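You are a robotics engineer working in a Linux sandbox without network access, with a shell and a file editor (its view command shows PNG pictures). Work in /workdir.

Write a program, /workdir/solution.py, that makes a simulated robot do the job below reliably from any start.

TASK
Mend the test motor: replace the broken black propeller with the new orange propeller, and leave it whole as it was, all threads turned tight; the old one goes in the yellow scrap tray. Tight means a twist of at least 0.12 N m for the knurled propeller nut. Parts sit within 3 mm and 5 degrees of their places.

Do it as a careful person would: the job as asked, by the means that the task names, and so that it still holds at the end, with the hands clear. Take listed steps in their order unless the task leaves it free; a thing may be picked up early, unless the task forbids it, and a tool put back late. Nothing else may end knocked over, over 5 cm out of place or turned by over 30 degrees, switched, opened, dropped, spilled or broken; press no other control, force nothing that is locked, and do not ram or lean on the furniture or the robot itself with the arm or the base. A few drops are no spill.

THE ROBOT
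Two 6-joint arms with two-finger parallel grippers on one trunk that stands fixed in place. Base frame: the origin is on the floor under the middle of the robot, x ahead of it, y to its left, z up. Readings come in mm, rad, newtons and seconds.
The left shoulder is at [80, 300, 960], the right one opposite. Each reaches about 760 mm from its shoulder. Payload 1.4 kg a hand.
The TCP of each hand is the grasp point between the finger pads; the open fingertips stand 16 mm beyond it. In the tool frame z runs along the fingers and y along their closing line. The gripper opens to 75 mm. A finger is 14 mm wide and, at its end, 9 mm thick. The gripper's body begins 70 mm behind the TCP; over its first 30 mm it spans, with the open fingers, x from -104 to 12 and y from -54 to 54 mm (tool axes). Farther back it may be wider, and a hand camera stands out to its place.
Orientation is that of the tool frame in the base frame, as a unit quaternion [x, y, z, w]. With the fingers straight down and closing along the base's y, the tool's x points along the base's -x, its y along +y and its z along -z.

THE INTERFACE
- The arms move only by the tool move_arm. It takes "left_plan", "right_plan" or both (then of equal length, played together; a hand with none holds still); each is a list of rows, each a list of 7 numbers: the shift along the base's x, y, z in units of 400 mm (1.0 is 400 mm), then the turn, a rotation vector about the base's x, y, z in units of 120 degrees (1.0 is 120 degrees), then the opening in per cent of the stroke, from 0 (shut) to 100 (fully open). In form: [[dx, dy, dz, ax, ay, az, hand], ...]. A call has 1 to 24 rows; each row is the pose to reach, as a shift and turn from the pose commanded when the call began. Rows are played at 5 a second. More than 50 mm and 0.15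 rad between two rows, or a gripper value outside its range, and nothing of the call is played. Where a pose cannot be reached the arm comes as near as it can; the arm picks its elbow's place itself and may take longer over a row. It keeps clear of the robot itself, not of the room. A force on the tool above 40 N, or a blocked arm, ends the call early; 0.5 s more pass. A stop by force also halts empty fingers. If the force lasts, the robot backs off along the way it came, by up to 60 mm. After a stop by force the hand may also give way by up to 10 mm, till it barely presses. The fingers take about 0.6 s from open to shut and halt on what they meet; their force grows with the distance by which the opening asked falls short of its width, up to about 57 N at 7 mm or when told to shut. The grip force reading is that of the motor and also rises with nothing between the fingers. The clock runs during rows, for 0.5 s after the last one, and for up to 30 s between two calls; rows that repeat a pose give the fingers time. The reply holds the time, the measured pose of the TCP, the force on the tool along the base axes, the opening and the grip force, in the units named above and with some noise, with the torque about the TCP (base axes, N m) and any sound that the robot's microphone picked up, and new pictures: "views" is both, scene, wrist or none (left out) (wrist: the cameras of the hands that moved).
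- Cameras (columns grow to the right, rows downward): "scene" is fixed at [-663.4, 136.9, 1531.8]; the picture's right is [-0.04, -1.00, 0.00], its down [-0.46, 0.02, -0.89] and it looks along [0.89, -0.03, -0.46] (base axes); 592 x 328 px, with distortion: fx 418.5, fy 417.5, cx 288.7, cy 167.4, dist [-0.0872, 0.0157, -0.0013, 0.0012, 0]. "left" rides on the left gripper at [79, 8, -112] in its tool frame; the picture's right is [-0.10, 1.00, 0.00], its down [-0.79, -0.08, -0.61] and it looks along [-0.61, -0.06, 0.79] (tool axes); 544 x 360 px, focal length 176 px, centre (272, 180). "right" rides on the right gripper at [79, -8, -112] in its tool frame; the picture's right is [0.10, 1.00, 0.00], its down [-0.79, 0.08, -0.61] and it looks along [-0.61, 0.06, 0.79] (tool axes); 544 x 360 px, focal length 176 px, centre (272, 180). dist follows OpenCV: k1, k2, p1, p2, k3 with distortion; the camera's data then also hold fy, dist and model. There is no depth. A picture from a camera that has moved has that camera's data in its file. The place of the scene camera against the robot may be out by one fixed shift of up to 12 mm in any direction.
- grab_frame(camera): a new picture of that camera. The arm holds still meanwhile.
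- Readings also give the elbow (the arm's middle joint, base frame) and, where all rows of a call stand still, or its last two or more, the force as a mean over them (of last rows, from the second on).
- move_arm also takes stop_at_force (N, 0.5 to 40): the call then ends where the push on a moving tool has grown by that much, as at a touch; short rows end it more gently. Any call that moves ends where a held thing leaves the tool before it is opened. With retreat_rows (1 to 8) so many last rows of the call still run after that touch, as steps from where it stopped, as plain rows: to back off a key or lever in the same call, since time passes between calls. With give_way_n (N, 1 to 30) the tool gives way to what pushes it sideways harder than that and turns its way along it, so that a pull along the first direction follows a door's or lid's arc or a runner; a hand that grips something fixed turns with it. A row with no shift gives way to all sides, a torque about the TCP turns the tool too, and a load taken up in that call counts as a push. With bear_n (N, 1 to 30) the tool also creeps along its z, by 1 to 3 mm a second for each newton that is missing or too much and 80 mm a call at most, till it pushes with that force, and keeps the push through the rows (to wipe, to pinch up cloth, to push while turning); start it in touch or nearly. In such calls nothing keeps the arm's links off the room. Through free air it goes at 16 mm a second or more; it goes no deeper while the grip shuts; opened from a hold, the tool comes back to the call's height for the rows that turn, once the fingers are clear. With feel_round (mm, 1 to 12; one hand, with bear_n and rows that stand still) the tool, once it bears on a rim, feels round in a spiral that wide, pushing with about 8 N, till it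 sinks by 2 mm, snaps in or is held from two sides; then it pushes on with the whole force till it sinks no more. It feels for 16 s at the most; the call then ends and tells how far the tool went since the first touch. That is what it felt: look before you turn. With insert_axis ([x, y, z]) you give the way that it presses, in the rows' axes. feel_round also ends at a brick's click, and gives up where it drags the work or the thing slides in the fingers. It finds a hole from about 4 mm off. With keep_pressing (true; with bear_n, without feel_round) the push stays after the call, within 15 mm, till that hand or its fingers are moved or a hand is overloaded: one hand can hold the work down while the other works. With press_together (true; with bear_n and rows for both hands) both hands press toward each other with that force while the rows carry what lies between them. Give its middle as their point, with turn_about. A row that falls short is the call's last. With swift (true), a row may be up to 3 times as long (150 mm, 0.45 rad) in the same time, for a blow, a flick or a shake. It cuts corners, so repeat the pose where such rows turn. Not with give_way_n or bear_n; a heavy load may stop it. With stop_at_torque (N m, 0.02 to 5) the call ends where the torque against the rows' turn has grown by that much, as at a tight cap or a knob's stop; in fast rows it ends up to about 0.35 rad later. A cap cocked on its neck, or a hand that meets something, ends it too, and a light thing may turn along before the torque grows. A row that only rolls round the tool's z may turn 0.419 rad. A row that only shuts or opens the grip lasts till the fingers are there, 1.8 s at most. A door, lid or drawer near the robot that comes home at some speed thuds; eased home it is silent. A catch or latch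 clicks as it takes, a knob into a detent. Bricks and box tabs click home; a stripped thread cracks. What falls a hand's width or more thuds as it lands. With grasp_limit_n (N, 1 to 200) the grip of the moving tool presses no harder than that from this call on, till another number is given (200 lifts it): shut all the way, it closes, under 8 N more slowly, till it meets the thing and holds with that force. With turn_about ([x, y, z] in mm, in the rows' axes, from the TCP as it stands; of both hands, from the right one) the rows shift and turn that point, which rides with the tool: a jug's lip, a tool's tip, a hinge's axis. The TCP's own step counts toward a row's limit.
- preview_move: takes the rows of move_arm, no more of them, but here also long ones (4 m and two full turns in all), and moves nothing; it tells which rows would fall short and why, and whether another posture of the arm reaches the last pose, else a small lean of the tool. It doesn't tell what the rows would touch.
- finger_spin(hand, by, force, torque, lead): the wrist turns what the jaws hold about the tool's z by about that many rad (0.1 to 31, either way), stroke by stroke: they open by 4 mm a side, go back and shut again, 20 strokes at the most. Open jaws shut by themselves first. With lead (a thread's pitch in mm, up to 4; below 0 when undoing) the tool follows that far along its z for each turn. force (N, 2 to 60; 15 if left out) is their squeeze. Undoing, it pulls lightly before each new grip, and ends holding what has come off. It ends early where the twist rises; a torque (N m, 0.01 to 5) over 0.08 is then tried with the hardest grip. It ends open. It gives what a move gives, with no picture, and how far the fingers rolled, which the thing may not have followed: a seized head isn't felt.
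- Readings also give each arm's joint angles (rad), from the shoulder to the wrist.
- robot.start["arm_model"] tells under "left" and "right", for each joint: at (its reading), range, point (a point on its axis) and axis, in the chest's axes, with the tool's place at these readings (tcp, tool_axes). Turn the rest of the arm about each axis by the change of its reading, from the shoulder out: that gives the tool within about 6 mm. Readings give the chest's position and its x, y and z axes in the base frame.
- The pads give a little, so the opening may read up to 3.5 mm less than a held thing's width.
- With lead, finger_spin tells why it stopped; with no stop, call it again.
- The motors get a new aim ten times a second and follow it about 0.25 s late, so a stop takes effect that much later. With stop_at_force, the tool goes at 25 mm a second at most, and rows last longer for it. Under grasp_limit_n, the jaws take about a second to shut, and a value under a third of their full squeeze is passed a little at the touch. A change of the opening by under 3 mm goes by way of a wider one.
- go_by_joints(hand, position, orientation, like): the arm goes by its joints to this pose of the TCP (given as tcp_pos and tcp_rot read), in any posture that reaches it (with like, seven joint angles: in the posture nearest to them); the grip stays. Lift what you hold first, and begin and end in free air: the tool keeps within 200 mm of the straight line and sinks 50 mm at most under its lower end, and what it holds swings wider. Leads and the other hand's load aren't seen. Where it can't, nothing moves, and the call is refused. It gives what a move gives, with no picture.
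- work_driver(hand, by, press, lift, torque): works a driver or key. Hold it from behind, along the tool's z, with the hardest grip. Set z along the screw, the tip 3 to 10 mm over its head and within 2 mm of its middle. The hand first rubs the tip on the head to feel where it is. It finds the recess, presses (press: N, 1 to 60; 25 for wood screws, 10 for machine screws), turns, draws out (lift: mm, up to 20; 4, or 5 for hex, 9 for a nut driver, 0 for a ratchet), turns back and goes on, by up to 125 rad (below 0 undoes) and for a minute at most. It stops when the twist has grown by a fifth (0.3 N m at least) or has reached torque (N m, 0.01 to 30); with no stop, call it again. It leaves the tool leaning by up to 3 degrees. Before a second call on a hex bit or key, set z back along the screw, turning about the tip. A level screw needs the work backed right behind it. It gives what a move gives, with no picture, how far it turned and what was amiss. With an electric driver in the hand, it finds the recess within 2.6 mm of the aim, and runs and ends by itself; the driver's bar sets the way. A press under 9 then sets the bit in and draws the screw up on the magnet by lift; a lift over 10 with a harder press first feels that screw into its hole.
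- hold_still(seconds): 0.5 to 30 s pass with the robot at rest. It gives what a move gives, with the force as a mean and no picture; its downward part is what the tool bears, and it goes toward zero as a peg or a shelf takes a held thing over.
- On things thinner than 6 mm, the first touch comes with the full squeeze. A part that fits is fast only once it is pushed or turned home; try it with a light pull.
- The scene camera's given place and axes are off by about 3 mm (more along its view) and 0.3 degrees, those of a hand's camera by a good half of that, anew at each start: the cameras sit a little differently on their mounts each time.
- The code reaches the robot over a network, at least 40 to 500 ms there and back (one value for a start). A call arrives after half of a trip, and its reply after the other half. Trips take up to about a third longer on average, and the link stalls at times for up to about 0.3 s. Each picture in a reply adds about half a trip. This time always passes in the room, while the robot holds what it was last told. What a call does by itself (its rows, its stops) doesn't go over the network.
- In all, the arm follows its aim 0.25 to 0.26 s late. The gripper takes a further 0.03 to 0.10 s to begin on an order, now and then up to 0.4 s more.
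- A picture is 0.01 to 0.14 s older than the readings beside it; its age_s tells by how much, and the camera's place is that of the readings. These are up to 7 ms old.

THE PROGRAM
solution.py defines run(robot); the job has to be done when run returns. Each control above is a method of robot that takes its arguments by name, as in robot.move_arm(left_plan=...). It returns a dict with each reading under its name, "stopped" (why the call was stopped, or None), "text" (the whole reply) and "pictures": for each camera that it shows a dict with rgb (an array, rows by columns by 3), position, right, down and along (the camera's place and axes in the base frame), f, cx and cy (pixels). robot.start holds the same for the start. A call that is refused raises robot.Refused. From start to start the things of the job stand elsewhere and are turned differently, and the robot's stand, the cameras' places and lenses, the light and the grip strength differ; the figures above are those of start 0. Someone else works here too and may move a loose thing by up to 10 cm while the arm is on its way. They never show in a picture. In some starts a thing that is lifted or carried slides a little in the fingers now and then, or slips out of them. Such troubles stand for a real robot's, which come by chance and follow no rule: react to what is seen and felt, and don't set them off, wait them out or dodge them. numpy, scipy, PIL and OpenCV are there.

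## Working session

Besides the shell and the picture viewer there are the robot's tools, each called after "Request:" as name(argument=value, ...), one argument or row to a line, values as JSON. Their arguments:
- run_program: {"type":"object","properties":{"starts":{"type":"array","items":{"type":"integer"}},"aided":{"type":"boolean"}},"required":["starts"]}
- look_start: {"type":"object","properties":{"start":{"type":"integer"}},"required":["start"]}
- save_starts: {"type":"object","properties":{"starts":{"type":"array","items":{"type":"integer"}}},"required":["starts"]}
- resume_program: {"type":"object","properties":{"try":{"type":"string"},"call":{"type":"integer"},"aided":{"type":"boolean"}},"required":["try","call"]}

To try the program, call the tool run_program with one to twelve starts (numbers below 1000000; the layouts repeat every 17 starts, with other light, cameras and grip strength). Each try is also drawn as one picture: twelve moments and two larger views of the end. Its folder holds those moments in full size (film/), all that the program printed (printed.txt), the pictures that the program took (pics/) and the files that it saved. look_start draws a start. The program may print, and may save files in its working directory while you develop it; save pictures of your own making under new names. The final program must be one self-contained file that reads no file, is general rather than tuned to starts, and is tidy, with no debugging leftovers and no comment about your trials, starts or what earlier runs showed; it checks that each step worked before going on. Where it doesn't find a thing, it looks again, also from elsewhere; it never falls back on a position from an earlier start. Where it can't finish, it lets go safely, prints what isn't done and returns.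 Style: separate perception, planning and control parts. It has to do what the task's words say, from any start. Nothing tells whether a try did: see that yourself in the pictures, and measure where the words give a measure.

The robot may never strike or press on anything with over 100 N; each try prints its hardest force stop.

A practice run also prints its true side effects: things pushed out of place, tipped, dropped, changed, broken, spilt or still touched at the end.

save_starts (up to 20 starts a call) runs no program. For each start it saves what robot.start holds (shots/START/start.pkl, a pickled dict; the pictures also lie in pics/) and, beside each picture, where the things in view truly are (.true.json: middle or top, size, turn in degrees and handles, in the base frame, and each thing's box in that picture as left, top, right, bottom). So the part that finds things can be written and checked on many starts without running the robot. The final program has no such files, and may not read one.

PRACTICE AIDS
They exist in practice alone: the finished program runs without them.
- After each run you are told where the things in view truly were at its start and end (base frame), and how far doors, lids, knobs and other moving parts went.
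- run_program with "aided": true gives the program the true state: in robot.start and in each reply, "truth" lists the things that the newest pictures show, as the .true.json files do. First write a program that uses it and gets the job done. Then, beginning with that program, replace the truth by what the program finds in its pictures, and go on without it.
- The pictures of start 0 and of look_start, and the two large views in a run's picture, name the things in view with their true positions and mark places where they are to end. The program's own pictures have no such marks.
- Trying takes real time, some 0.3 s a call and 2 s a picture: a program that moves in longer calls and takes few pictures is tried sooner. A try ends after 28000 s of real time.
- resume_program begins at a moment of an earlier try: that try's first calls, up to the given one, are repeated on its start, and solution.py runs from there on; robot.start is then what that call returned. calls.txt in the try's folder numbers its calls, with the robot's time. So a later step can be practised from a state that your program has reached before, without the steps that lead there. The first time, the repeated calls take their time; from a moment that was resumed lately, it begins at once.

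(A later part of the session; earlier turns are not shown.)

```bash
cd /workdir && cat src/f_job.py; cat dev/main.py dev/core.py dev/o.sh dev/ed.py
```

```text
# =============================================================================
# The job
# =============================================================================

class Hand:
    """The working arm's skills, and what it knows of where the parts are."""

    TRAVEL_HEIGHT = 182.0
    SQUEEZE = 25.0

    def __init__(self, arm):
        self.arm, self.planner = arm, None
        self.places = {part: level(UP * part.seat) for part in (NUT, CONE)}
        self.held = self.hold = self.grip = None

    # ---- seeing

    def shapes(self, but=None):
        """The parts at their places, as things that hide others."""
        if self.held:
            self.places[self.held] = self.arm.tool @ self.hold
        return [piece for part, place in self.places.items() if part not in (but, TRAY)
                for piece in placed(place, plain(part.shape))]

    def look(self):
        """Take a picture, and correct the calibration by it if the stand is in sight."""
        arm = self.arm
        view, doubt = arm.snapshot(), arm.calibration.doubt(arm.joints)
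        shape = STAND + self.shapes()
        if self.held is not CONE and on_shaft(self.places[CONE]):
            shape += placed(self.places[CONE], CONE.shape)
        match = view.fit(np.eye(4), shape, doubt)
        if match.score < 0.7:
            match = best([match, view.fit(np.eye(4), shape, 4 * doubt, view.slide(np.eye(4), shape, 25), (8, 5, 3, 2))])
        view.shows_stand = match.score > 0.6 and match.count > 30
        if view.shows_stand:
            arm.calibration.add(arm.joints, view.camera, match)
            view.camera = arm.tool @ arm.mount
        return view

    def sees(self, view, part):
        """Whether a part is about where it was; its place is brought up to date."""
        place = self.places[part]
        if on_shaft(place):
            doubt = spread(0.3, 0.3, 2, 0.01, 0.01, 0.1)
        else:
            doubt = spread(6, 6, 3 if part.period else 1, 0.02, 0.02, 0.1)
        match = recognise(view, part, place, doubt)
        if match.score > 0.55:
            self.places[part] = match.pose
        return match.score > 0.55

    def seek(self, part, views=()):
        """Look round for a part until two pictures agree on where it is."""
        rests = [np.eye(4)] + [level(UP * HOLDER_HEIGHT)] * (part is NEW)
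        last = self.places.get(part, np.eye(4))[:3, 3]
        views, viewpoints = list(views), self.planner.viewpoints([np.zeros(3), last])
        while True:
            match = search(views, part, rests) if len(views) > 1 else Match(None)
            if match.score > 0.6:
                break
            viewpoint = next(viewpoints, None)
            if viewpoint is None:
                raise Trouble(f"the {part.name} is nowhere to be seen")
            self.travel(viewpoint)
            views = views[-5:] + [self.look()]
        self.places[part] = match.pose
        if part is NEW and on_holder(match.pose):
            self.planner.holder = level([*match.pose[:2, 3], 0], heading(match.pose[:, 0]))

    def has_moved(self, view):
        """Whether a part has left its place on the table; if so it is found again."""
        for part, place in self.places.items():
            if part not in (self.held, OLD) and not on_shaft(place) and view.lacks(part, place, STAND + self.shapes(part)):
                self.seek(part, [view])
                return True
        return False

    def check_hold(self):
        if abs(self.arm.opening - self.grip.width + 1) > 4:
            raise Trouble(f"the {self.held.name} is not between the fingers")

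    def measure_hold(self):
        """See how the held part lies in the fingers."""
        view = self.look()
        self.check_hold()
        doubt = spread(2, 0.5, 0.3 if self.held is NUT else 1.5, 0.015, 0.04 if self.held.period else 0.02, 0.03)
        match = view.fit(self.arm.tool @ self.hold, self.held.shape, doubt, None, (8, 5, 3, 2, 2))
        if match.score > 0.4:
            self.hold = inverse(self.arm.tool) @ match.pose
        return view

    @property
    def height(self):
        """Of the held part's underside."""
        return (self.arm.tool @ self.hold)[2, 3]

    # ---- moving things

    def travel(self, goal):
        """Go to a pose, over the top of everything unless it is close by."""
        arm = self.arm
        if norm((goal - arm.tool)[:2, 3]) > 25 or angle_between(goal, arm.tool) > 0.3:
            if arm.tool[2, 3] < self.TRAVEL_HEIGHT - 10:
                arm.move(raised(arm.tool, self.TRAVEL_HEIGHT - arm.tool[2, 3]))
            joints = arm.solve(raised(goal, max(0, self.TRAVEL_HEIGHT - goal[2, 3])))
            if joints is None:
                raise Trouble("a pose is out of reach")
            arm.swing(joints)
        if norm((goal - arm.tool)[:3, 3]) > 5:
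            arm.move(goal)

    def approach(self, part):
        """Bring the open fingers round a part. Gives the grip, or None if things have moved meanwhile."""
        first = self.places[part]
        grip = self.planner.grip(part, first)
        if grip is None:
            raise Trouble(f"there is no way to grip the {part.name}")
        tool = grip.tool
        for height in (45, 18):
            self.travel(hover(tool, height))
            self.arm.open(grip.opening)
            view = self.look()
            if self.has_moved(view):
                return None
            if not self.sees(view, part) and not on_shaft(first):
                self.seek(part, [view])
                return None
            place = self.places[part]
            if norm((place - first)[:3, 3]) > 12:
                return None
            turned = wrap(heading(place[:, 0]) - heading(first[:, 0])) if part.period else 0
            tool = level(place[:3, 3], turned) @ pose(-first[:3, 3]) @ grip.tool
        self.arm.move(raised(tool, 3), 6)
        self.arm.settle(tool, PAD, *((0.8, 1.2) if grip.square else (2, 2)))
        return grip

    def take_hold(self, part, grip):
        """Shut the fingers on a part."""
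        self.arm.shut(self.SQUEEZE)
        place = self.places[part]
        yaw = heading(place[:, 0]) if part.period else heading(-self.arm.tool[:, 0])
        self.held, self.grip = part, grip
        self.hold = inverse(self.arm.tool) @ level(place[:3, 3], yaw)
        self.hold[1, 3] *= not grip.square
        self.check_hold()

    def lift(self):
        """Draw the held part straight up and clear of what it stood on."""
        start, before = self.arm.tool, self.height
        rise = SHAFT_TOP + 15 - before if on_shaft(start @ self.hold) else 22
        self.arm.move(raised(start, rise), 3, free=False)
        if self.height < before + rise - 10:
            self.let_go()
            raise Trouble("a part does not come off")
        self.arm.move(hover(start, max(rise + 5, 45)), 10)
        self.measure_hold()

    def pick_up(self, part):
        for _ in range(5):
            grip = self.approach(part)
            if grip:
                self.take_hold(part, grip)
                self.lift()
                return
        raise Trouble(f"the {part.name} does not stay where it was seen")

    def let_go(self):
        if self.held:
            self.places[self.held], self.held = self.arm.tool @ self.hold, None
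        self.arm.relax()
        self.arm.open(self.grip.opening)

    def put_down(self):
        """Set the held part on a free spot of the table."""
        part = self.held
        for _ in range(3):
            place = self.planner.spot(part, self.hold, self.grip.opening)
            if place is None:
                raise Trouble(f"there is no room for the {part.name}")
            self.travel(hover(place @ inverse(self.hold), 35))
            if not self.has_moved(self.measure_hold()):
                break
        tool = place @ inverse(self.hold)
        self.travel(hover(tool, 22))
        self.arm.move(raised(tool, 6), 6)
        self.arm.move(raised(tool, -4), 2, free=False)
        self.check_hold()
        self.let_go()
        self.arm.move(hover(tool, 22), 8)
        self.arm.move(hover(tool, 45))
        self.places[part] = level([*self.places[part][:2, 3], 0], heading(self.places[part][:, 0]))
        view = self.look()
        if not self.sees(view, part):
            self.seek(part, [view])

    def fetch(self, part):
        """Pick a part up squarely, by way of the table if the first grip cannot be square."""
        for _ in range(4):
            self.pick_up(part)
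            if self.grip.square:
                return
            self.put_down()
        raise Trouble(f"the {part.name} cannot be gripped squarely")

    # ---- work on the shaft

    def aim_at_shaft(self, yaw, offset):
        """Hold the part just over the shaft, `offset` beside it. Gives the tool's pose."""
        place = level(UP * (SHAFT_TOP + 3.5), yaw) @ pose([*offset, 0])
        if self.height > SHAFT_TOP + 12 or norm(self.arm.tool[:2, 3]) > 20:
            self.travel(raised(place, 16) @ inverse(self.hold))
            self.measure_hold()
            self.arm.move(raised(place, 3) @ inverse(self.hold), 6)
        if not self.measure_hold().shows_stand:
            raise Trouble("the motor is not in sight")
        tool = place @ inverse(self.hold)
        self.arm.settle(tool, self.hold[:3, 3], along=1.8)
        return tool

    def push_down(self, tool, height):
        """From a pose over the shaft, aim the held part's underside at a height."""
        self.arm.move(raised(tool, height - (tool @ self.hold)[2, 3]), 2, free=False)
        self.check_hold()

    def thread_on(self, yaw):
        """Lower the held part until the shaft is well inside its hole. Gives the pose it started from."""
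        for offset in ((0, 0), (0, 0), (1.2, 0), (-1.2, 0), (0, 1.2), (0, -1.2), (0, 0), (2.4, 0), (-2.4, 0),
                       (1.2, 1.2), (-1.2, -1.2), (1.2, -1.2), (-1.2, 1.2)):
            tool = self.aim_at_shaft(yaw, offset)
            self.push_down(tool, SHAFT_TOP - 8)
            if self.height < SHAFT_TOP - 1.5:
                self.push_down(tool, SHAFT_TOP - 18)
                if self.height < SHAFT_TOP - 8:
                    return tool
            if self.held is NUT:
                self.hold = self.hold @ pose(UP * (SHAFT_TOP - self.height))
            self.arm.move(raised(tool @ pose(), SHAFT_TOP + 6 - (tool @ self.hold)[2, 3]), 3, free=False)
        raise Trouble(f"the {self.held.name} does not go onto the shaft")

    def regrip_nut(self, yaw, squeeze):
        """Take hold of the nut on the shaft with the hand at a yaw. Gives the tool's pose."""
        arm = self.arm
        tool = grasp(UP * (self.places[NUT][2, 3] + NUT.hold), yaw)
        if norm((tool - arm.tool)[:3, 3]) > 10:
            self.travel(raised(tool, 25))
            arm.open(NUT.width + 19)
            self.look()
            arm.move(raised(tool, 3), 6)
        else:
            now = self.planner.yaw() + wrap(heading(-arm.tool[:, 0]) - self.planner.yaw())
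            arm.screw(grasp(tool[:3, 3], now), yaw - now, 0)
        self.sees(self.look(), NUT)
        arm.settle(tool, PAD, across=1.2, along=1.5)
        self.grip = Grip(tool, NUT.width + 19, NUT.width, True)
        arm.shut(squeeze)
        self.held, self.hold = NUT, inverse(arm.tool) @ level(UP * self.places[NUT][2, 3], yaw)
        self.check_hold()
        return tool

    def release_nut(self, height):
        self.let_go()
        self.places[NUT] = level(UP * height)

    def recover(self):
        """After a mishap, get the hand empty and clear, and find the part that it held."""
        arm, part = self.arm, self.held
        if part and abs(arm.opening - self.grip.width + 1) < 4 and not on_shaft(arm.tool @ self.hold):
            arm.move(raised(arm.tool, 20), 4, free=False)
            self.put_down()
            return
        if part:
            self.let_go()
        if arm.tool[2, 3] < self.TRAVEL_HEIGHT:
            arm.move(hover(arm.tool, 40), 5, free=False)
        if part:
            self.seek(part)


class Job:
    """The steps of the job. Each can be begun again from wherever a mishap has left the parts."""

    TIGHT = 0.24

    def __init__(self, robot):
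        self.arms = [Arm(robot, side) for side in ("left", "right")]
        self.hand = self.blade_yaw = None

    def steps(self):
        return [("find the motor, the tray and the new propeller", self.survey),
                ("take off the nose cone", self.take_off_cone),
                ("take off the nut", self.take_off_nut),
                ("put the old propeller in the tray", self.scrap_old),
                ("fit the new propeller", self.fit_new),
                ("put the nut on", self.start_nut),
                ("tighten the nut", self.tighten_nut),
                ("put the nose cone back", self.fit_cone)]

    def find_motor(self):
        """Look over the table with both hands. Gives the stand's pose in the base frame."""
        rests = [raised(arm.chain.pose(arm.chain.home), 60) for arm in self.arms]
        for arm, rest in zip(self.arms, rests):
            arm.calibration = Calibration(arm.chain, arm.mount)
            arm.swing(arm.solve(rest))
        for inward, distance in ((0.52, 350), (0.15, 350), (0.8, 350), (0.52, 260)):
            for arm, rest, sign in zip(self.arms, rests, (-1, 1)):
                place = np.r_[arm.shoulder[:2], 1010] + turn(UP * sign * inward) @ [distance, 0, 0]
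                arm.swing(arm.solve(arm.leaned(grasp(place, sign * inward), 0.44)))
                match = find_stand(arm.snapshot())
                arm.swing(arm.solve(rest))
                if match.score > 0.7:
                    return match.pose
        raise Trouble("the motor is nowhere to be seen")

    def survey(self):
        stand = self.find_motor()
        arm = min(self.arms, key=lambda arm: norm(arm.shoulder - stand[:3, 3]))
        outward = arm.outward(stand[:3, 3])
        arm.swing(arm.solve(arm.leaned(grasp(stand[:3, 3] + UP * 250 - 70 * outward, heading(outward)), 0.3)))
        view = arm.snapshot()
        match = find_stand(view)
        if match.score < 0.7:
            raise Trouble("the motor is not where it was seen")
        arm.calibration = Calibration(arm.chain, arm.mount, match.pose)
        arm.calibration.add(arm.joints, view.camera, match)
        hand = self.hand = Hand(arm)
        sights = [(view, arm.joints)]
        for side in (-1.2, 1.2, 0):
            arm.swing(arm.solve(grasp(UP * 192, heading(arm.outward(np.zeros(3))) + side)))
            sights.append((hand.look(), arm.joints))
        for view, joints in sights:
            view.camera = arm.calibration.tool(joints) @ arm.mount
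        views = [view for view, _ in sights]
        old = find_on_shaft(views, OLD)
        if old.score < 0.5:
            raise Trouble("the old propeller is not on the motor")
        self.blade_yaw = heading(old.pose[:, 0])
        hand.places[OLD] = level(UP * OLD.seat, self.blade_yaw)
        hand.planner = Planner(arm, bare_table(views), hand.places)
        hand.seek(NEW, views)
        hand.seek(TRAY, views)

    def take_off_cone(self):
        if on_shaft(self.hand.places[CONE]):
            self.hand.pick_up(CONE)
            self.hand.put_down()

    def take_off_nut(self):
        hand, arm = self.hand, self.hand.arm
        if not on_shaft(hand.places[NUT]):
            return
        rise = THREAD_PITCH * STROKE / np.pi
        for stroke in range(24):
            tool = hand.regrip_nut(hand.planner.yaw() - STROKE, 25 if stroke else 60)
            height = hand.places[NUT][2, 3] + rise
            tool = arm.screw(tool, 2 * STROKE, rise, free=False)
            before = hand.height
            arm.move(raised(arm.tool, 6), 3, free=False)
            if hand.height > before + 2.5:
                hand.lift()
                hand.put_down()
                return
            hand.release_nut(height)
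        raise Trouble("the nut does not come off")

    def scrap_old(self):
        hand, arm = self.hand, self.hand.arm
        if in_tray(hand.places[OLD], hand.places[TRAY]):
            return
        hand.pick_up(OLD)
        opening = hand.grip.width + 15
        for height in (80, 45):
            tool = hand.planner.over_tray(hand.hold, opening)
            if tool is None:
                raise Trouble("the tray is out of reach")
            hand.travel(raised(tool, height))
            view = hand.measure_hold()
            if not hand.sees(view, TRAY):
                hand.seek(TRAY, [view])
        tool = hand.planner.over_tray(hand.hold, opening)
        hand.travel(raised(tool, 40))
        arm.move(raised(tool, 10), 10)
        arm.move(tool, 3, free=False)
        hand.grip = hand.grip._replace(opening=opening)
        hand.let_go()
        arm.move(hover(tool, 70), 12)
        place = hand.places[OLD]
        hand.places[OLD] = level([*place[:2, 3], TRAY_FLOOR], heading(place[:, 0]))
        view = hand.look()
        hand.sees(view, TRAY)
        if not hand.sees(view, OLD):
            hand.seek(OLD, [view])
        if not in_tray(hand.places[OLD], hand.places[TRAY]):
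            raise Trouble("the old propeller is not in the tray")

    def fit_new(self):
        hand = self.hand
        if not on_shaft(hand.places[NEW]):
            hand.fetch(NEW)
            tool = hand.thread_on(hand.planner.mounting_yaw(NEW, hand.hold, self.blade_yaw + np.array([0, np.pi])))
            hand.push_down(tool, NEW.seat - 3)
            hand.let_go()
            hand.arm.move(raised(hand.arm.tool, 40), 10)
            hand.places[NEW][:2, 3] = 0
        if not hand.sees(hand.look(), NEW) or abs(hand.places[NEW][2, 3] - NEW.seat) > 2.5:
            raise Trouble("the new propeller is not on its seat")

    def start_nut(self):
        hand = self.hand
        if not on_shaft(hand.places[NUT]):
            hand.fetch(NUT)
            tool = hand.thread_on(hand.planner.yaw() + STROKE)
            hand.measure_hold()
            hand.release_nut(hand.height)

    def tighten_nut(self):
        hand, arm = self.hand, self.hand.arm
        for stroke in range(24):
            tool = hand.regrip_nut(hand.planner.yaw() + STROKE, 25)
            height = hand.places[NUT][2, 3]
            count = 8 if height < NUT.seat + 2 else 2
            for _ in range(count):
                drop = THREAD_PITCH * STROKE / np.pi / count
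                tool = arm.screw(tool, -2 * STROKE / count, -drop, free=False, load=arm.torques(-3 * UP))
                height -= drop
                if arm.twist > self.TIGHT:
                    hand.release_nut(height)
                    arm.move(raised(arm.tool, 30), 10)
                    return
            hand.release_nut(height)
        raise Trouble("the nut does not get tight")

    def fit_cone(self):
        hand = self.hand
        hand.fetch(CONE)
        yaw = hand.planner.mounting_yaw(CONE, hand.hold, hand.planner.yaw() + np.linspace(-1.5, 1.5, 13))
        tool = hand.aim_at_shaft(yaw, (0, 0))
        for depth in (-8, 0, 5, 10, 15, 20):
            hand.push_down(tool, CONE.seat - depth)
            if "click" in hand.arm.reply["text"]:
                break
        hand.let_go()
        hand.arm.move(raised(hand.arm.tool, 45), 10)
        hand.places[CONE][:2, 3] = 0
        hand.sees(hand.look(), CONE)
"""dev driver: traces the job, saves it after each step, and resumes from a saved state"""
from core import *
import core,contextlib,os,traceback,io,time
from lib import Log
PARTS={p.name:p for p in(CONE,NUT,OLD,NEW,TRAY)}
def f1(x): return '['+' '.join('%.1f'%v for v in x)+']'
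def ps(T): return 'None' if T is None else f1(T[:3,3])+' y%.0f t%.1f'%(np.degrees(heading(T[:,0])),np.degrees(min(tilt(T),np.pi-tilt(T))))
class P(pickle.Pickler):
    def persistent_id(s,o):
        if isinstance(o,Part): return o.name
        if isinstance(o,Log): return 'robot'
        if isinstance(o,dict) and 'pictures' in o: return 'reply'
def unpickle(path,robot):
    class U(pickle.Unpickler):
        def persistent_load(s,k): return robot if k=='robot' else robot.start if k=='reply' else PARTS[k]
    return U(open(path,'rb')).load()
def key(r): return '%.1f_%.1f_%.1f'%(r['t'],r['left_tcp_pos'][0],r['right_tcp_pos'][0])
G={}
def say(*a): print('%4d %4.0f'%(G['base']+G['robot'].n,G['robot'].last['t']),*a,flush=True)
def save(tag):
    with open('ck_%s.pkl'%key(G['robot'].last),'wb') as f: P(f).dump((G['job'],G['step'],G['base']+G['robot'].n,G.get('S')))
    say('SAVED',tag)
NAMES={'red nose cone':CONE,'knurled propeller nut':NUT,'broken black propeller':OLD,'orange propeller':NEW}
def truth(part):
    for t in G['robot'].last.get('truth') or []:
        if NAMES.get(t['name']) is part and 'centre' in t and G.get('S') is not None:
            c=carry(G['S'],t['centre'])-part.middle;return ' TRUE %s y%.0f t%d'%(f1(c),t['yaw']+np.degrees(heading(G['S'][:,0])),t['tilt'])
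    return ''
def wrapm(cls,name,after,before=None):
    f=getattr(cls,name)
    def g(s,*a,**k):
        n=G['robot'].n;b=before(s,*a,**k) if before else None;r=f(s,*a,**k);after(s,r,G['robot'].n-n,b,*a,**k);return r
    setattr(cls,name,g)
def trace():
    if G.get('traced'): return
    G['traced']=1
    def sent(s,r,n,b,*a,**k):
        h=[l for l in s.reply['text'].split('\n') if l.startswith('heard')]
        if h: say(' ',*h)
    wrapm(Arm,'send',sent)
    wrapm(Arm,'settle',lambda s,r,n,b,*a,**k:(not r or n>9) and say('  settle',r,n))
    wrapm(Arm,'screw',lambda s,r,n,b,*a,**k:s.stroke==0 and say('  screw %.2f M %.2f lag %.0f z %.1f op %.1f'%(a[1],s.twist,(s.aim-s.joints)[5]*1e3,s.tool[2,3],s.opening),s.reply[s.side+'_contact_force']))
    wrapm(Hand,'look',lambda s,r,n,b:r.shows_stand or say('  (no stand)'))
    wrapm(Hand,'sees',lambda s,r,n,b,v,p:say(' sees' if r else ' MISSES',p.name,ps(s.places[p]),truth(p)))
    wrapm(Hand,'seek',lambda s,r,n,b,p,*a:say(' FOUND',p.name,ps(s.places[p]),truth(p)),lambda s,p,*a:say(' seek',p.name))
    wrapm(Hand,'measure_hold',lambda s,r,n,b:say(' hold',f1(s.hold[:3,3]),'d',f1(twist(inverse(b)@s.hold)*[1,1,1,57,57,57]),'at',ps(s.arm.tool@s.hold),truth(s.held)),lambda s:s.hold)
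    wrapm(Hand,'take_hold',lambda s,r,n,b,p,g:say(' took',p.name,ps(s.arm.tool),'square' if g.square else 'askew','op',s.arm.opening))
    wrapm(Hand,'push_down',lambda s,r,n,b,t,h:say(' push',h,'->',ps(s.arm.tool@s.hold),s.arm.reply[s.arm.side+'_contact_force']))
    wrapm(Hand,'aim_at_shaft',lambda s,r,n,b,y,o:say(' aimed',o,ps(s.arm.tool@s.hold)))
    wrapm(Planner,'spot',lambda s,r,n,b,p,*a:say(' spot',p.name,ps(r)))
def drive(robot,stop=99,patch=None):
  with open('out.txt','w') as f, contextlib.redirect_stdout(f):
    start=robot.start;robot=Log(robot);G.update(robot=robot,base=0,step=0,S=None);trace()
    ck=glob.glob('/workdir/runs/*/ck_%s.pkl'%key(start)) if start['t']>0 else []
    if ck: job,G['step'],G['base'],G['S']=unpickle(sorted(ck)[0],robot)
    else:
        job=Job(robot);T={t['name']:t for t in start.get('truth') or []}
        if 'red nose cone' in T: G['S']=inverse(level([*T['red nose cone']['centre'][:2],740],np.radians(T['red nose cone']['yaw']+90)))
    G['job']=job
    if patch and patch(job): return
    steps=job.steps()
    while G['step']<min(stop,len(steps)):
        name,step=steps[G['step']];say('STEP',G['step'],name)
        for attempt in range(3):
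            try:
                if attempt and job.hand: job.hand.recover()
                step();break
            except Trouble as e: say('TROUBLE',e,'| op',job.hand and job.hand.arm.opening);job.hand and save('trouble')
            except Exception: say(traceback.format_exc());return
        else: return
        G['step']+=1;save(G['step'])
    say('END')
def run(robot): drive(robot)
"""loads the src parts into one namespace, plus drawing helpers"""
import glob,pickle,sys
for _f in sorted(glob.glob('/workdir/src/[a-z]_*.py')): exec(compile(open(_f).read(),_f,'exec'))
from lib import load
np.set_printoptions(suppress=True,precision=2,linewidth=200)
def draw(view,items,s=4,pad=12,crop=None):
    uv=np.concatenate([view.project(carry(T,view.outline(T,sh)[0])) for T,sh in items]+[np.zeros((0,2))])
    if len(uv) and not crop: x0,y0=np.maximum(uv.min(0).astype(int)-pad,0);x1,y1=uv.max(0).astype(int)+pad
    else: x0,y0,x1,y1=crop or (0,0,544,360)
    im=cv2.resize(view.rgb[y0:y1,x0:x1,::-1].copy(),None,fx=s,fy=s,interpolation=cv2.INTER_CUBIC)
    for u in uv: cv2.circle(im,tuple((((u-[x0,y0]+.5)*s-.5)*8).astype(int)),7,(0,255,0),-1,shift=3)
    return np.ascontiguousarray(im[::-1,::-1])
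def label(im,t):
    cv2.putText(im,t,(3,14),0,0.5,(0,0,0),3);cv2.putText(im,t,(3,14),0,0.5,(0,255,255),1);return im
def sheet(ims,cols,path='/workdir/dev/m.png',size=None,labels=None):
    if size: ims=[cv2.resize(np.ascontiguousarray(i),None,fx=size/max(i.shape[:2]),fy=size/max(i.shape[:2]),interpolation=cv2.INTER_AREA) for i in ims]
    if labels: ims=[label(np.ascontiguousarray(i),str(t)) for i,t in zip(ims,labels)]
    H=max(i.shape[0] for i in ims);W=max(i.shape[1] for i in ims)
    ims=[cv2.copyMakeBorder(np.ascontiguousarray(i),0,H-i.shape[0],0,W-i.shape[1],0) for i in ims]
    while len(ims)%cols: ims.append(ims[0]*0)
    cv2.imwrite(path,np.vstack([np.hstack(ims[r:r+cols]) for r in range(0,len(ims),cols)]))
# usage: o.sh RUN [pattern]
grep -E "${2:-.}" /workdir/runs/$1/out.txt | cut -c1-220 | sed 's/  */ /g; s/\.0\b//g; s/-0\b/0/g; s/ propeller//; s/nose cone/cone/'
def sub(p,*pairs):
    import glob
    p=glob.glob('/workdir/src/'+p+'*.py')[0];s=open(p).read()
    for a,b in pairs:
        assert s.count(a)==1,(p,a,s.count(a));s=s.replace(a,b)
    open(p,'w').write(s)
def cut(p,a,b,new):
    import glob
    p=glob.glob('/workdir/src/'+p+'*.py')[0];s=open(p).read();assert s.count(a)==1,(a,s.count(a));i=s.index(a);j=s.index(b,i+1) if b else len(s)
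    open(p,'w').write(s[:i]+new+s[j:])
```

```bash
cd /workdir && cat src/a_geometry.py src/b_shapes.py; cat dev/lib.py; cat solution.py; ls runs | tail -30
```

```text
"""Mend the test motor: swap its broken black propeller for the orange one.

Lengths are in mm and angles in rad. Once the motor stand has been found, all
places are given in its frame: the origin lies on the table under the shaft,
x points away from the label and z up.
"""
from collections import namedtuple
from dataclasses import dataclass
from functools import cached_property, lru_cache
from itertools import product

import cv2
import numpy as np
from scipy.spatial.transform import Rotation

# =============================================================================
# Geometry
# =============================================================================

UP = np.array([0.0, 0.0, 1.0])
FINGERS_DOWN = np.diag([-1.0, 1.0, -1.0])


def norm(vectors):
    return np.linalg.norm(vectors, axis=-1)


def unit(vector):
    return np.asarray(vector, float) / max(norm(vector), 1e-9)


def turn(vector):
    """Rotation matrix of a rotation vector."""
    return cv2.Rodrigues(np.asarray(vector, float))[0]


def rotvec(matrix):
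    return Rotation.from_matrix(matrix).as_rotvec()


def pose(place=(0, 0, 0), axes=np.eye(3)):
    frame = np.eye(4)
    frame[:3, :3], frame[:3, 3] = axes, place
    return frame


def level(place, yaw=0.0):
    """Pose of an upright thing."""
    return pose(place, turn(UP * yaw))


def grasp(place, yaw):
    """Pose of the tool with the fingers straight down and the hand's bulk toward `yaw`."""
    return pose(place, turn(UP * yaw) @ FINGERS_DOWN)


def inverse(frame):
    return pose(-frame[:3, :3].T @ frame[:3, 3], frame[:3, :3].T)


def carry(frame, points):
    return np.asarray(points, float) @ frame[:3, :3].T + frame[:3, 3]


def raised(frame, height):
    return pose(UP * height) @ frame


def nudge(step):
    """Pose of a six-vector: a shift and a rotation vector."""
    return pose(step[:3], turn(step[3:]))


def twist(frame):
    return np.r_[frame[:3, 3], rotvec(frame[:3, :3])]


def between(start, end, share):
    swing = rotvec(end[:3, :3] @ start[:3, :3].T)
    return pose(start[:3, 3] + share * (end - start)[:3, 3], turn(share * swing) @ start[:3, :3])


def heading(vector):
    return np.arctan2(vector[1], vector[0])


def wrap(angle, period=2 * np.pi):
    return (angle + period / 2) % period - period / 2


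def tilt(frame):
    """Angle between a frame's z and the vertical."""
    return np.arccos(np.clip(frame[2, 2], -1, 1))


def angle_between(first, second):
    return norm(rotvec(first[:3, :3].T @ second[:3, :3]))


def spread(*sigmas):
    return np.diag(np.square(sigmas, dtype=float))


def box(x0, x1, y0, y1, z0, z1):
    return np.array([(x, y, z) for x in (x0, x1) for y in (y0, y1) for z in (z0, z1)], float)


def lathe(*profile, count=40):
    """Points of a solid of revolution about z, from (radius, height) pairs."""
    angles = np.arange(count) * 2 * np.pi / count
    return np.concatenate([np.c_[r * np.cos(angles), r * np.sin(angles), np.full(count, z)]
                           for r, z in profile])


class Chain:
    """Kinematics of one arm, in the base frame."""

    JOINTS = [0, 1, 3, 4, 5, 6]
    WEIGHTS = np.array([1, 1, 1, 200, 200, 200.0])

    def __init__(self, start, side):
        model, chest = start["arm_model"][side], np.array(start["chest position"])
        self.home = np.array(model["at"])[self.JOINTS]
        self.limits = np.array(model["range"])[self.JOINTS]
        self.points = np.array(model["point"])[self.JOINTS] + chest
        self.axes = np.array([unit(model["axis"][joint]) for joint in self.JOINTS])
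        self.tool = pose(model["tcp"] + chest, turn(rotvec(np.transpose(model["tool_axes"]))))

    def motion(self, joints):
        """The tool's pose and its Jacobian."""
        rotation, shift, points, axes = np.eye(3), np.zeros(3), [], []
        for point, axis, angle in zip(self.points, self.axes, joints - self.home):
            points.append(rotation @ point + shift)
            axes.append(rotation @ axis)
            rotation = rotation @ turn(axis * angle)
            shift = points[-1] - rotation @ point
        tool = pose(shift, rotation) @ self.tool
        return tool, np.c_[np.cross(axes, tool[:3, 3] - points), axes].T

    def pose(self, joints):
        return self.motion(joints)[0]

    def solve(self, goal, joints):
        """The joint angles near `joints` that reach a pose, or None."""
        for _ in range(30):
            tool, jacobian = self.motion(joints)
            miss = np.r_[(goal - tool)[:3, 3], rotvec(goal[:3, :3] @ tool[:3, :3].T)] * self.WEIGHTS
            if norm(miss) < 0.02:
                return joints
            jacobian = jacobian * self.WEIGHTS[:, None]
            step = np.linalg.solve(jacobian.T @ jacobian + 4 * np.eye(6), jacobian.T @ miss)
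            joints = joints + step * min(1, 0.4 / np.abs(step).max())
        return None

    def margin(self, joints):
        """How far the joints are from their limits."""
        return min((joints - self.limits[:, 0]).min(), (self.limits[:, 1] - joints).min())


# =============================================================================
# What the things look like
# =============================================================================

# A shape is a list of convex pieces, the later ones in front. `cue` names the
# colour that fades at a piece's outline; a piece without one only hides others.
# A `line` is an open outline, given point by point.
Piece = namedtuple("Piece", "points cue line", defaults=(None, False))


@dataclass(eq=False)
class Part:
    """A loose thing. Its origin is the middle of its underside."""

    name: str
    shape: list
    colour: str
    period: float = 0.0     # the turn after which it looks the same; 0 if it is round
    width: float = 0.0      # between the fingers
    hold: float = 0.0       # height of the TCP over its underside
    seat: float = 0.0       # height of its underside on the motor

    @cached_property
    def points(self):
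        return np.concatenate([piece.points for piece in self.shape])

    @cached_property
    def middle(self):
        return UP * self.points[:, 2].max() / 2


def propeller(cue, short=np.inf):
    """A propeller with its blades along x; the one toward -x may be broken off `short`."""
    stations = np.array([9, 16, 28, 42, 58, 74, 88, 97, 102.3])
    chords = np.array([4.8, 6.3, 8.9, 10.15, 9.87, 8.2, 5.86, 3.77, 2.0])
    pitch = np.interp(stations, [9, 45, 101], [0.51, BLADE_PITCH, 0.2])
    blade = np.concatenate([np.c_[stations, edge * chords * np.cos(pitch), 5.35 + edge * chords * np.sin(pitch)]
                            for edge in (-1, 1)])
    return [Piece(blade, cue), Piece(blade[blade[:, 0] <= short] * [-1, -1, 1], cue),
            Piece(lathe((8.85, 0), (8.85, 11)), cue),
            Piece(box(7, 11, -3, 3, 3, 8)), Piece(box(-11, -7, -3, 3, 3, 8))]


TABLE_HEIGHT = 740.0
SHAFT_TOP = 128.0
THREAD_PITCH = 1.0
HOLDER_HEIGHT = 26.0
TRAY_FLOOR = 4.0
BLADE_PITCH = 0.32
BLADE_GRIP = np.array([48.0, 0.0, 5.35])
FINGERTIP = 17.0
FULL_OPENING = 75.0

LABEL = Piece(box(-46, -33.5, -34.9, 34.9, 7.3, 7.3), "yellow")
STAND = [
    Piece(box(-50, 50, -60, 60, 7.3, 7.3), "bright"),
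    LABEL,
    *[Piece(box(x - 3, x + 3, y - 3, y + 3, 6, 46)) for x in (-22, 22) for y in (-22, 22)],
    Piece(box(-27.3, 27.9, -27.6, 27.6, 44.4, 47.7), "dark"),
    Piece(box(22, 52, -17, 17, 20, 58)),
    Piece(lathe((21, 50), (21, 84), (8, 92))),
    Piece(lathe((11.3, 92), (11.3, 98))),
    Piece(lathe((3.15, 98), (3.15, SHAFT_TOP))),
]
HOLDER = [Piece(box(-40, 40, -25, 25, 0, 12)), Piece(lathe((9, 12), (9, HOLDER_HEIGHT), (3, 39)))]
ROBOT_FRONT = [Piece(box(-200, 178, -450, 450, 770, 870))]
TRAY_WALLS = [Piece(box(*span, 0, 30)) for span in ((-126, 126, -50, -43), (-126, 126, 43, 50),
                                                    (-126, -120, -50, 50), (120, 126, -50, 50))]

CONE = Part("nose cone", [Piece(lathe((17.3, 0.4), (17.2, 16), (15.3, 24), (12.9, 30), (9.8, 35),
                                      (6.5, 39), (4.1, 41), (0.5, 42)), "red")],
            "red", width=34.5, hold=20.0, seat=110.0)
NUT = Part("nut", [Piece(lathe((10.7, 0), (11.5, 0.8), (11.5, 11.2), (10.7, 12)), "brass")],
           "brass", width=23.0, hold=19.5, seat=109.0)
OLD = Part("black propeller", propeller("dark", short=80), "dark", 2 * np.pi, width=17.7, hold=18.5, seat=98.0)
NEW = Part("orange propeller", propeller("orange"), "orange", np.pi, width=17.7, hold=18.5, seat=98.0)
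TRAY = Part("scrap tray", [Piece(np.concatenate([
    lathe((10, z), count=16) + [x * (length - 10), y * (width - 10), 0]
    for length, width, z in ((125, 45.5, 0), (125.5, 49.6, 30)) for x in (-1, 1) for y in (-1, 1)]), "yellow")],
    "yellow", np.pi)

# The left hand's fingers as its camera sees them when fully open, in the tool frame.
FINGER_OUTLINES = (
    np.array([[6.0, -62.22, -54.78], [6.23, -58.19, -45.98], [6.29, -50.15, -27.28],
              [6.1, -43.95, -10.97], [6.16, -42.4, -0.91], [5.94, -40.88, 8.97],
              [5.2, -40.1, 15.17], [3.08, -39.01, 17.09], [-0.05, -38.53, 16.45],
              [-4.49, -37.6, 13.64], [-17.26, -37.86, 1.67], [-26.92, -37.86, -13.06],
              [-35.49, -37.74, -26.09], [-44.86, -37.57, -41.12]]),
    np.array([[6.39, 60.37, -61.57], [6.22, 59.54, -49.4], [6.03, 51.41, -29.84],
              [6.06, 44.26, -12.79], [5.87, 42.4, -0.93], [5.58, 40.82, 8.84],
              [4.76, 40.45, 15.04], [3.47, 38.61, 17.56], [-0.08, 37.92, 16.66],
              [-4.01, 37.01, 12.17], [-15.57, 36.77, -2.18], [-21.94, 36.93, -11.89],
              [-27.51, 37.07, -20.5], [-34.87, 37.13, -32.92]]),
)


def finger_outlines(side, opening):
    mirror = [1, 1 if side == "left" else -1, 1]
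    return [(points + [0, sign * (opening - FULL_OPENING) / 2, 0]) * mirror
            for points, sign in zip(FINGER_OUTLINES, (-1, 1))]


@lru_cache(maxsize=None)
def hand_points(opening):
    """Points all over the fingers, the hand and its camera, in the tool frame."""
    depths = np.array([FINGERTIP, 11, 3, -6, -16, -26, -34, -42])
    backs = np.interp(-depths, [-FINGERTIP, 6, 26, 42], [-4, -25, -52, -85])
    thicknesses = np.interp(-depths, [-FINGERTIP, 11, 42], [2, 7, 20])
    fingers = [(x, side * (opening / 2 + out), z) for z, back, thickness in zip(depths, backs, thicknesses)
               for x in np.arange(6, back - 5, -10) for out in (0, thickness) for side in (-1, 1)]
    blocks = [np.mgrid[-104:12:9j, -54:54:9j, -88:-48:4j], np.mgrid[-78:-8:6j, -35:35:6j, -160:-100:5j],
              np.mgrid[10:94:7j, -24:24:4j, -132:-102:3j]]
    return np.concatenate([fingers] + [block.reshape(3, -1).T for block in blocks])


def placed(frame, shape):
    return [piece._replace(points=carry(frame, piece.points)) for piece in shape]


def plain(shape):
    return [piece._replace(cue=None) for piece in shape]
import numpy as np, pickle, os
from scipy.spatial.transform import Rotation as Rot
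DOWN=Rot.from_quat([0,1,0,0])
def rx(d): return Rot.from_euler('x',d,degrees=True)
def ry(d): return Rot.from_euler('y',d,degrees=True)
def rz(d): return Rot.from_euler('z',d,degrees=True)
class Log:
    """wraps the robot, pickles every reply"""
    def __init__(s,r): s.r=r; s.start=r.start; s.Refused=r.Refused; s.f=open('log.pkl','wb'); s.n=0; s.put('start',{},r.start)
    def put(s,name,kw,rep):
        s.last=rep;pickle.dump((name,kw,rep),s.f); s.f.flush()
    def __getattr__(s,name):
        def f(**kw):
            rep=getattr(s.r,name)(**kw); s.n+=1; s.put(name,kw,rep); return rep
        return f
def load(d):
    out=[]
    with open(d+'/log.pkl','rb') as f:
        while True:
            try: out.append(pickle.load(f))
            except EOFError: return out
class Arm:
    def __init__(s,robot,side):
        s.r=robot;s.side=side;s.last=robot.start;s.open=min(100,s.last[side+'_opening']/0.75)
        s.cp=s.p.copy(); s.cR=s.R
    @property
    def p(s): return np.array(s.last[s.side+'_tcp_pos'])
    @property
    def R(s): return Rot.from_quat(s.last[s.side+'_tcp_rot'])
    def show(s,tag=''):
        L=s.last;k=s.side
        print(tag,'t',L['t'],'p',s.p,'err',(s.p-s.cp).round(1),np.degrees((s.R*s.cR.inv()).as_rotvec()).round(1),'F',L[k+'_contact_force'],'M',L[k+'_moment'],'op',L[k+'_opening'],L[k+'_grip_force'],L['stopped'])
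    def extra(s):
        skip=('t:','left_','right_','chest','head','left joints','right joints','truth')
        return ' | '.join(l[:400] for l in s.last['text'].split('\n') if not l.startswith(skip))
    def play(s,poses,views=None,**k):
        rows=[list((np.array(p)-s.cp)/400)+list((R*s.cR.inv()).as_rotvec()/(2*np.pi/3))+[s.open] for p,R in poses]
        kw={s.side+'_plan':[[float(x) for x in r] for r in rows]}
        if views: kw['views']=views
        s.last=s.r.move_arm(**kw,**k)
        s.cp=np.array(poses[-1][0],float); s.cR=poses[-1][1]
        return s.last
    def go(s,p,R=None,views=None,step=35,hold=0,tag='go',**k):
        R=s.cR if R is None else R
        d=np.array(p,float)-s.cp; w=(R*s.cR.inv()).as_rotvec()
        n=int(max(np.linalg.norm(d)/step,np.linalg.norm(w)/0.12))+1
        poses=[(s.cp+d*(i+1)/n,Rot.from_rotvec(w*(i+1)/n)*s.cR) for i in range(n)]
        poses+=[poses[-1]]*hold
        while len(poses)>24:
            s.play(poses[:24],**k); poses=poses[24:]
        s.play(poses,views,**k); s.show(tag)
        e=s.extra()
        if e: print('    ',e)
        return s.last
from kin import Kin,J,rodr
BAND=np.array([3,11,6.5,5.5,5,6])/1000
class TArm(Arm):
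    """arm in the corrected frame"""
    def __init__(s,robot,side,off,start=None):
        super().__init__(robot,side); s.K=Kin(start or robot.start,side); s.off=np.radians(off)
    @property
    def q(s):
        q=np.array(s.last[s.side+'_joint angles'])[J]
        return q
    def pose(s): return s.K.fk(s.q+s.off)
    def show(s,tag=''):
        L=s.last;k=s.side;p,R=s.pose()
        print(tag,'t',L['t'],'p',p.round(1),'tilt',np.degrees(R[:2,2]).round(1),'yaw',round(np.degrees(np.arctan2(-R[1,0],-R[0,0])),1),'F',L[k+'_contact_force'],'M',L[k+'_moment'],'op',L[k+'_opening'],L[k+'_grip_force'],L['stopped'] or '')
    def sync(s): s.cp,R=s.K.fk(s.q); s.cR=Rot.from_matrix(R)
    def to(s,p,R,views=None,tol=None,**k):
        q,e=s.K.ik(np.array(p,float),R.as_matrix(),s.q+s.off); q=q-s.off
        assert e<1 and s.K.margin(q).min()>0.02,(q,e)
        for i in range(12 if tol else 1):
            d=q-s.q
            pc,Rc=s.K.fk(q+BAND*np.clip(d/0.002,-1,1)*(1 if tol else 0))
            s.go(pc,Rot.from_matrix(Rc),views=None if tol else views,hold=1,tag=f'  to{i}',**k)
            if tol and np.linalg.norm(s.pose()[0]-p)<tol: break
        if tol and views: s.go(s.cp,views=views)
    def grip(s,mm,views=None,**k):
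        s.open=mm/0.75; s.go(s.cp,hold=2,views=views,tag='grip',**k)
    def call(s,name,**k):
        s.last=getattr(s.r,name)(hand=s.side,**k); s.show(name); print('    ',s.extra()); s.sync(); return s.last
import sys; sys.path.insert(0,'/workdir/dev')
from main import run
011_start4
012_start14
012_start4
013_start4
014_start4
015_start14
016_start4
017_start4
018_start4
019_start14
020_start4
021_start14
022_start4
023_start14
024_start17
024_start18
024_start20
024_start22
024_start23
024_start24
024_start26
024_start28
024_start29
024_start30
024_start31
024_start32
025_start17
025_start21
025_start24
025_start31
```

```bash
cd /workdir && sh dev/o.sh 025_start21 | grep -v screw | head -230
```

```text
 0 0 STEP 0 find the motor, the tray and the new
 14 38 seek orange
 14 38 FOUND orange [137.3 -63.7 26.5] y76 t2.1 TRUE [136 -63 25.5] y-103 t0
 14 38 seek scrap tray
 14 38 FOUND scrap tray [48.6 207.9 3.7] y0 t0.5 
 14 38 SAVED 1
 14 38 STEP 1 take off the cone
 18 56 sees cone [0 0.1 109.9] y0 t0.1 TRUE [0 0 110] y-90 t0
 21 59 sees cone [0 0.1 109.8] y0 t0.2 TRUE [0 0 110] y-90 t0
 24 65 took cone [0.1 0.1 128.5] y85 t0.4 square op 32.9
 25 69 heard: pop
 27 71 hold [-1.1 0.3 19.1] d [1.2 0.3 0.4 0.2 0.2 0] at [0.2 0.9 150.7] y-95 t0.2 TRUE [0 0 151] y-90 t0
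 27 71 spot cone [-100 -16 0] y-75 t0
 31 79 hold [-1 0.3 19.2] d [0.1 0 0.1 0.1 0.2 0] at [-100.2 -17 34.3] y-75 t0.3 TRUE [-100 -17 36] y-70 t0
 39 92 sees cone [-99.3 -14.4 0.7] y-73 t0.8 TRUE [-99 -14 0] y-70 t0
 39 92 SAVED 2
 39 92 STEP 2 take off the nut
 46 104 sees nut [0.1 0.1 110.1] y0 t0.1 TRUE [0 0 109] y-90 t0
 56 127 sees nut [0.1 0.1 110.9] y0 t0.1 TRUE [0 0 110] y90 t0
 67 152 MISSES nut [0 0 111.5] y0 t0 TRUE [0 0 110] y-88 t0
 78 176 sees nut [0.1 0.1 112.1] y0 t0.1 TRUE [0 0 111] y91 t0
 88 200 sees nut [0.1 0.1 112.5] y0 t0.1 TRUE [0 0 111] y-89 t0
 98 223 sees nut [0.1 0.1 112.8] y0 t0.1 TRUE [0 0 112] y91 t0
 108 247 sees nut [0.1 0.1 113.8] y0 t0.1 TRUE [0 0 112] y-89 t0
 118 270 sees nut [0.1 0.1 114.1] y-1 t0.1 TRUE [0 0 113] y91 t0
 128 294 sees nut [0.1 0.1 114.5] y0 t0.1 TRUE [0 0 113] y-89 t0
 138 317 sees nut [0.1 0.1 115.2] y-1 t0.1 TRUE [0 0 114] y91 t0
 148 341 sees nut [0.1 0.1 115.7] y0 t0.1 TRUE [0 0 114] y-89 t0
 159 365 sees nut [0.1 0.1 116.4] y0 t0.1 TRUE [0 0 115] y91 t0
 167 384 hold [0.7 0.3 19.1] d [0.3 0 0 0 0 0] at [2.5 -1.7 167.5] y54 t1 TRUE [2 -1 166] y-88 t0
 167 384 spot nut [-88 92 0] y-90 t0
 171 400 hold [0.8 0.3 19.1] d [0 0 0 0 0 0] at [-88.3 90.3 33.6] y-90 t0 TRUE [-89 90 33] y128 t1
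 179 412 sees nut [-87.7 92.9 0] y-90 t0 TRUE [-88 93 0] y128 t0
 179 412 SAVED 3
 179 412 STEP 3 put the old in the tray
 184 422 sees black [0 0.2 96.9] y90 t0.3 TRUE [0 10 97.5] y-90 t0
 187 425 sees black [0 0.3 97] y90 t0.4 TRUE [0 10 97.5] y-90 t0
 195 437 took black [0.6 0.1 115.3] y90 t0.2 square op 16.7
 198 444 hold [0.2 0.7 17.7] d [0 0.7 0.6 0.1 1.5 0.3] at [0.8 0.3 146] y90 t1.4 TRUE [0 9 145.5] y-90 t0
 202 454 hold [0.1 0.3 17.1] d [0.1 0.4 0.6 0.1 0 0.2] at [61 205.7 89.4] y-180 t0.6 TRUE [50 206 89.5] y0 t2
 202 454 sees scrap tray [48.6 210.1 1.2] y0 t0.8 
 204 458 hold [0.1 0.1 16.7] d [0.1 0.2 0.4 0 0.1 0.1] at [60.6 208.3 52.4] y180 t0.4 TRUE [50 208 51.5] y0 t2
 204 458 sees scrap tray [50.9 210.4 1.4] y0 t0.8 
 211 471 sees scrap tray [50 211 2.4] y0 t0.8 
 211 471 sees black [62.1 211 5.2] y179 t0.3 TRUE [51 210 3.5] y-1 t0
 211 471 SAVED 4
 211 471 STEP 4 fit the new
 216 483 sees orange [137.3 -62.5 25.6] y77 t1.7 TRUE [136 -63 25.5] y-103 t0
 219 487 sees orange [137.2 -62.6 25.3] y77 t1.3 TRUE [136 -63 25.5] y-103 t0
 222 493 took orange [122.4 -107.8 39] y-103 t20.9 askew op 18.8
 225 499 hold [-47 1.7 15.3] d [0.4 0 -1.2 0 0 0] at [127.8 -58.6 63] y77 t0.7 TRUE [126 -59 64.5] y-103 t1
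 225 499 spot orange [-40 -124 0] y-30 t0
 230 514 hold [-47.5 1.7 15.5] d [0.5 0.1 0.2 0.2 -1 0.6] at [-33.7 -121.9 34.5] y-29 t1.5 TRUE [-35 -120 36.5] y150 t2
 238 526 sees orange [-41.3 -123.1 -1.2] y-28 t0.1 TRUE [-42 -122 0.5] y152 t0
 243 537 seek orange
 249 558 FOUND orange [-65.7 -175.4 0.3] y151 t0.9 TRUE [-66 -174 0.5] y152 t0
 253 571 sees orange [-66.3 -175.4 1] y152 t0.7 TRUE [-66 -174 0.5] y152 t0
 256 575 sees orange [-66.4 -175.5 1.2] y152 t0.9 TRUE [-66 -174 0.5] y152 t0
 260 581 took orange [-64.2 -179.2 20.1] y152 t5.8 askew op 17.2
 263 586 hold [4.9 0.4 16.4] d [0.3 2.7 2.2 0.3 1.1 0.6] at [-68.8 -176.3 48.2] y152 t1.1 TRUE [-69 -176 45.5] y152 t2
 263 586 spot orange [32 104 0] y165 t0
 267 597 hold [4.7 0 17.4] d [0.2 0.5 -1 0.1 0.6 0.4] at [34.1 99.5 34.1] y164 t0.2 TRUE [34 99 34.5] y164 t2
 275 610 sees orange [32.7 104.5 0.4] y165 t0.2 TRUE [32 104 0.5] y165 t0
 277 613 sees orange [32.7 104.4 0.5] y165 t0.1 TRUE [32 104 0.5] y165 t0
 280 617 sees orange [32.5 104.7 0.1] y165 t0.2 TRUE [32 104 0.5] y165 t0
 283 623 took orange [33.5 104.4 18.1] y164 t0.8 square op 16.8
 286 629 hold [1.1 0.3 17.1] d [0.1 0.3 0.9 0.1 0.4 0] at [34.3 104 46.9] y165 t0.5 TRUE [34 103 45.5] y165 t0
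 290 637 hold [0.1 0.3 17.9] d [-1 0 0.8 0.1 0.3 0] at [0.5 -1.8 146] y90 t0.2 TRUE [0 -2 145.5] y90 t1
 292 640 hold [0.2 0.4 18] d [0.2 0.1 0.1 0 0.5 0.1] at [0.5 -1.1 133] y89 t0.6 TRUE [-1 -1 132.5] y89 t1
 302 652 settle True 10
 302 652 aimed (0, 0) [0.3 0.2 132.3] y90 t0.4
 303 655 push 120 -> [0.2 0.1 120.9] y90 t0.1 [2.8, -2.5, 0.9]
 304 657 push 110 -> [0 0 109.8] y89 t0.1 [0.9, 0.3, 0.4]
 305 660 push 95 -> [0.5 0.7 97.3] y90 t0.1 [0.3, 0.5, 4.1]
 309 666 sees orange [0.6 0.2 97.1] y89 t0.1 TRUE [1 0 97.5] y90 t0
 309 666 SAVED 5
 309 666 STEP 5 put the nut on
 314 676 sees nut [-87.2 92.7 0.1] y-90 t0 TRUE [-88 93 0] y128 t0
 317 680 sees nut [-87 92.6 0.1] y-90 t0.1 TRUE [-88 93 0] y128 t0
 320 685 took nut [-87.3 93.3 18.8] y89 t0.2 square op 22.2
 323 691 hold [-1.4 0.2 18.7] d [0.8 0.2 0 0 0 0] at [-87.1 92.6 44.5] y-91 t0.2 TRUE [-87 93 44] y127 t0
 328 705 hold [-1.5 0.2 18.7] d [0.1 0 0 0 0 0] at [0.9 -1.4 146.2] y54 t0.1 TRUE [-2 -2 146] y-88 t1
 330 708 hold [-1.5 0.2 18.7] d [0.1 0 0 0 0 0] at [0.6 1.2 133.5] y54 t0.1 TRUE [-1 1 133] y-87 t1
 333 711 aimed (0, 0) [0 0.1 131.7] y54 t0.6
 334 714 push 120 -> [0.5 0.4 120.4] y54 t0.2 [0.9, 1.8, 1]
 335 716 push 110 -> [0.1 0.9 115.9] y54 t0.1 [1.4, 0.5, 4.7]
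 336 718 hold [-1.3 0.2 18.7] d [0.2 0 0 0 0.1 0] at [0.4 0.2 116.2] y54 t0.1 TRUE [0 0 115] y-88 t0
 338 721 SAVED 6
 338 721 STEP 6 tighten the nut
 340 723 sees nut [0.1 0.1 117] y-1 t0.1 TRUE [0 0 115] y-88 t0
 351 747 sees nut [0.1 0.1 116.8] y-1 t0.1 TRUE [0 0 115] y89 t0
 360 770 sees nut [0.2 0.2 116.2] y-1 t0.1 TRUE [0 0 114] y-93 t0
 369 792 sees nut [0.2 0.1 115.6] y0 t0.1 TRUE [0 0 114] y87 t0
 378 815 sees nut [0.1 0.1 114.9] y0 t0 TRUE [0 0 113] y-94 t0
 387 837 sees nut [0.1 0.1 114.4] y0 t0.1 TRUE [0 0 113] y87 t0
 396 860 sees nut [0.1 0.1 114.1] y0 t0 TRUE [0 0 112] y-94 t0
 406 884 sees nut [0.1 0.1 113.6] y-1 t0.1 TRUE [0 0 112] y86 t0
 415 906 sees nut [0.1 0.2 113.2] y0 t0.1 TRUE [0 0 111] y-94 t0
 425 930 sees nut [0.1 0.1 112.8] y0 t0.1 TRUE [0 0 111] y86 t0
 434 953 sees nut [0 0.1 112] y0 t0 TRUE [0 0 110] y-93 t0
 443 976 sees nut [0.1 0.1 111.5] y0 t0.1 TRUE [0 0 110] y86 t0
 451 994 SAVED 7
 451 994 STEP 7 put the cone back
 456 1003 sees cone [-99.3 -14.7 0.8] y-73 t1.1 TRUE [-99 -14 0] y-70 t0
 459 1007 sees cone [-99.6 -14.7 0.5] y-73 t1.2 TRUE [-99 -14 0] y-70 t0
 462 1013 took cone [-99.7 -14.7 19.9] y102 t0.4 square op 33.5
 465 1019 hold [0.4 0.2 20.6] d [0.4 0.2 0.2 0 0 0] at [-98.4 -15.6 42.6] y-78 t0.2 TRUE [-99 -15 44] y-70 t0
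 469 1026 hold [0.5 0.2 20.5] d [0.1 0 0.1 0.3 0.1 0] at [-1.4 -1.9 147.2] y-95 t0.2 TRUE [-2 -2 148] y-87 t0
 471 1030 hold [0 0.3 20.4] d [0.5 0 0.2 0 0.2 0] at [0.5 0.3 135.8] y-95 t0.2 TRUE [-1 0 137] y-87 t0
 474 1034 aimed (0, 0) [0.4 0.1 130.6] y-95 t0.2
 475 1037 push 118 -> [0.8 0.2 117.7] y-95 t0.1 [-1.3, 0.6, 0.2]
 476 1039 push 110 -> [0.7 0.4 112.6] y-95 t0.2 [1, 0.3, 1.1]
 477 1041 heard: snap
 477 1041 push 105 -> [0.3 0.5 108.4] y-95 t0.2 [0, 0.3, 4.4]
 478 1044 push 100 -> [0.5 0.5 108.2] y-95 t0.2 [1.6, -2.2, 6.5]
 479 1046 push 95 -> [0.5 0.3 107.8] y-95 t0.4 [2.3, -3.2, 9.7]
 480 1050 push 90 -> [0.6 0.6 107.5] y-95 t0.7 [1.1, 0.9, 10.3]
 484 1055 sees cone [0.2 0 108.5] y-95 t0.5 TRUE [0 0 110] y-87 t0
 484 1055 SAVED 8
 484 1055 END
```

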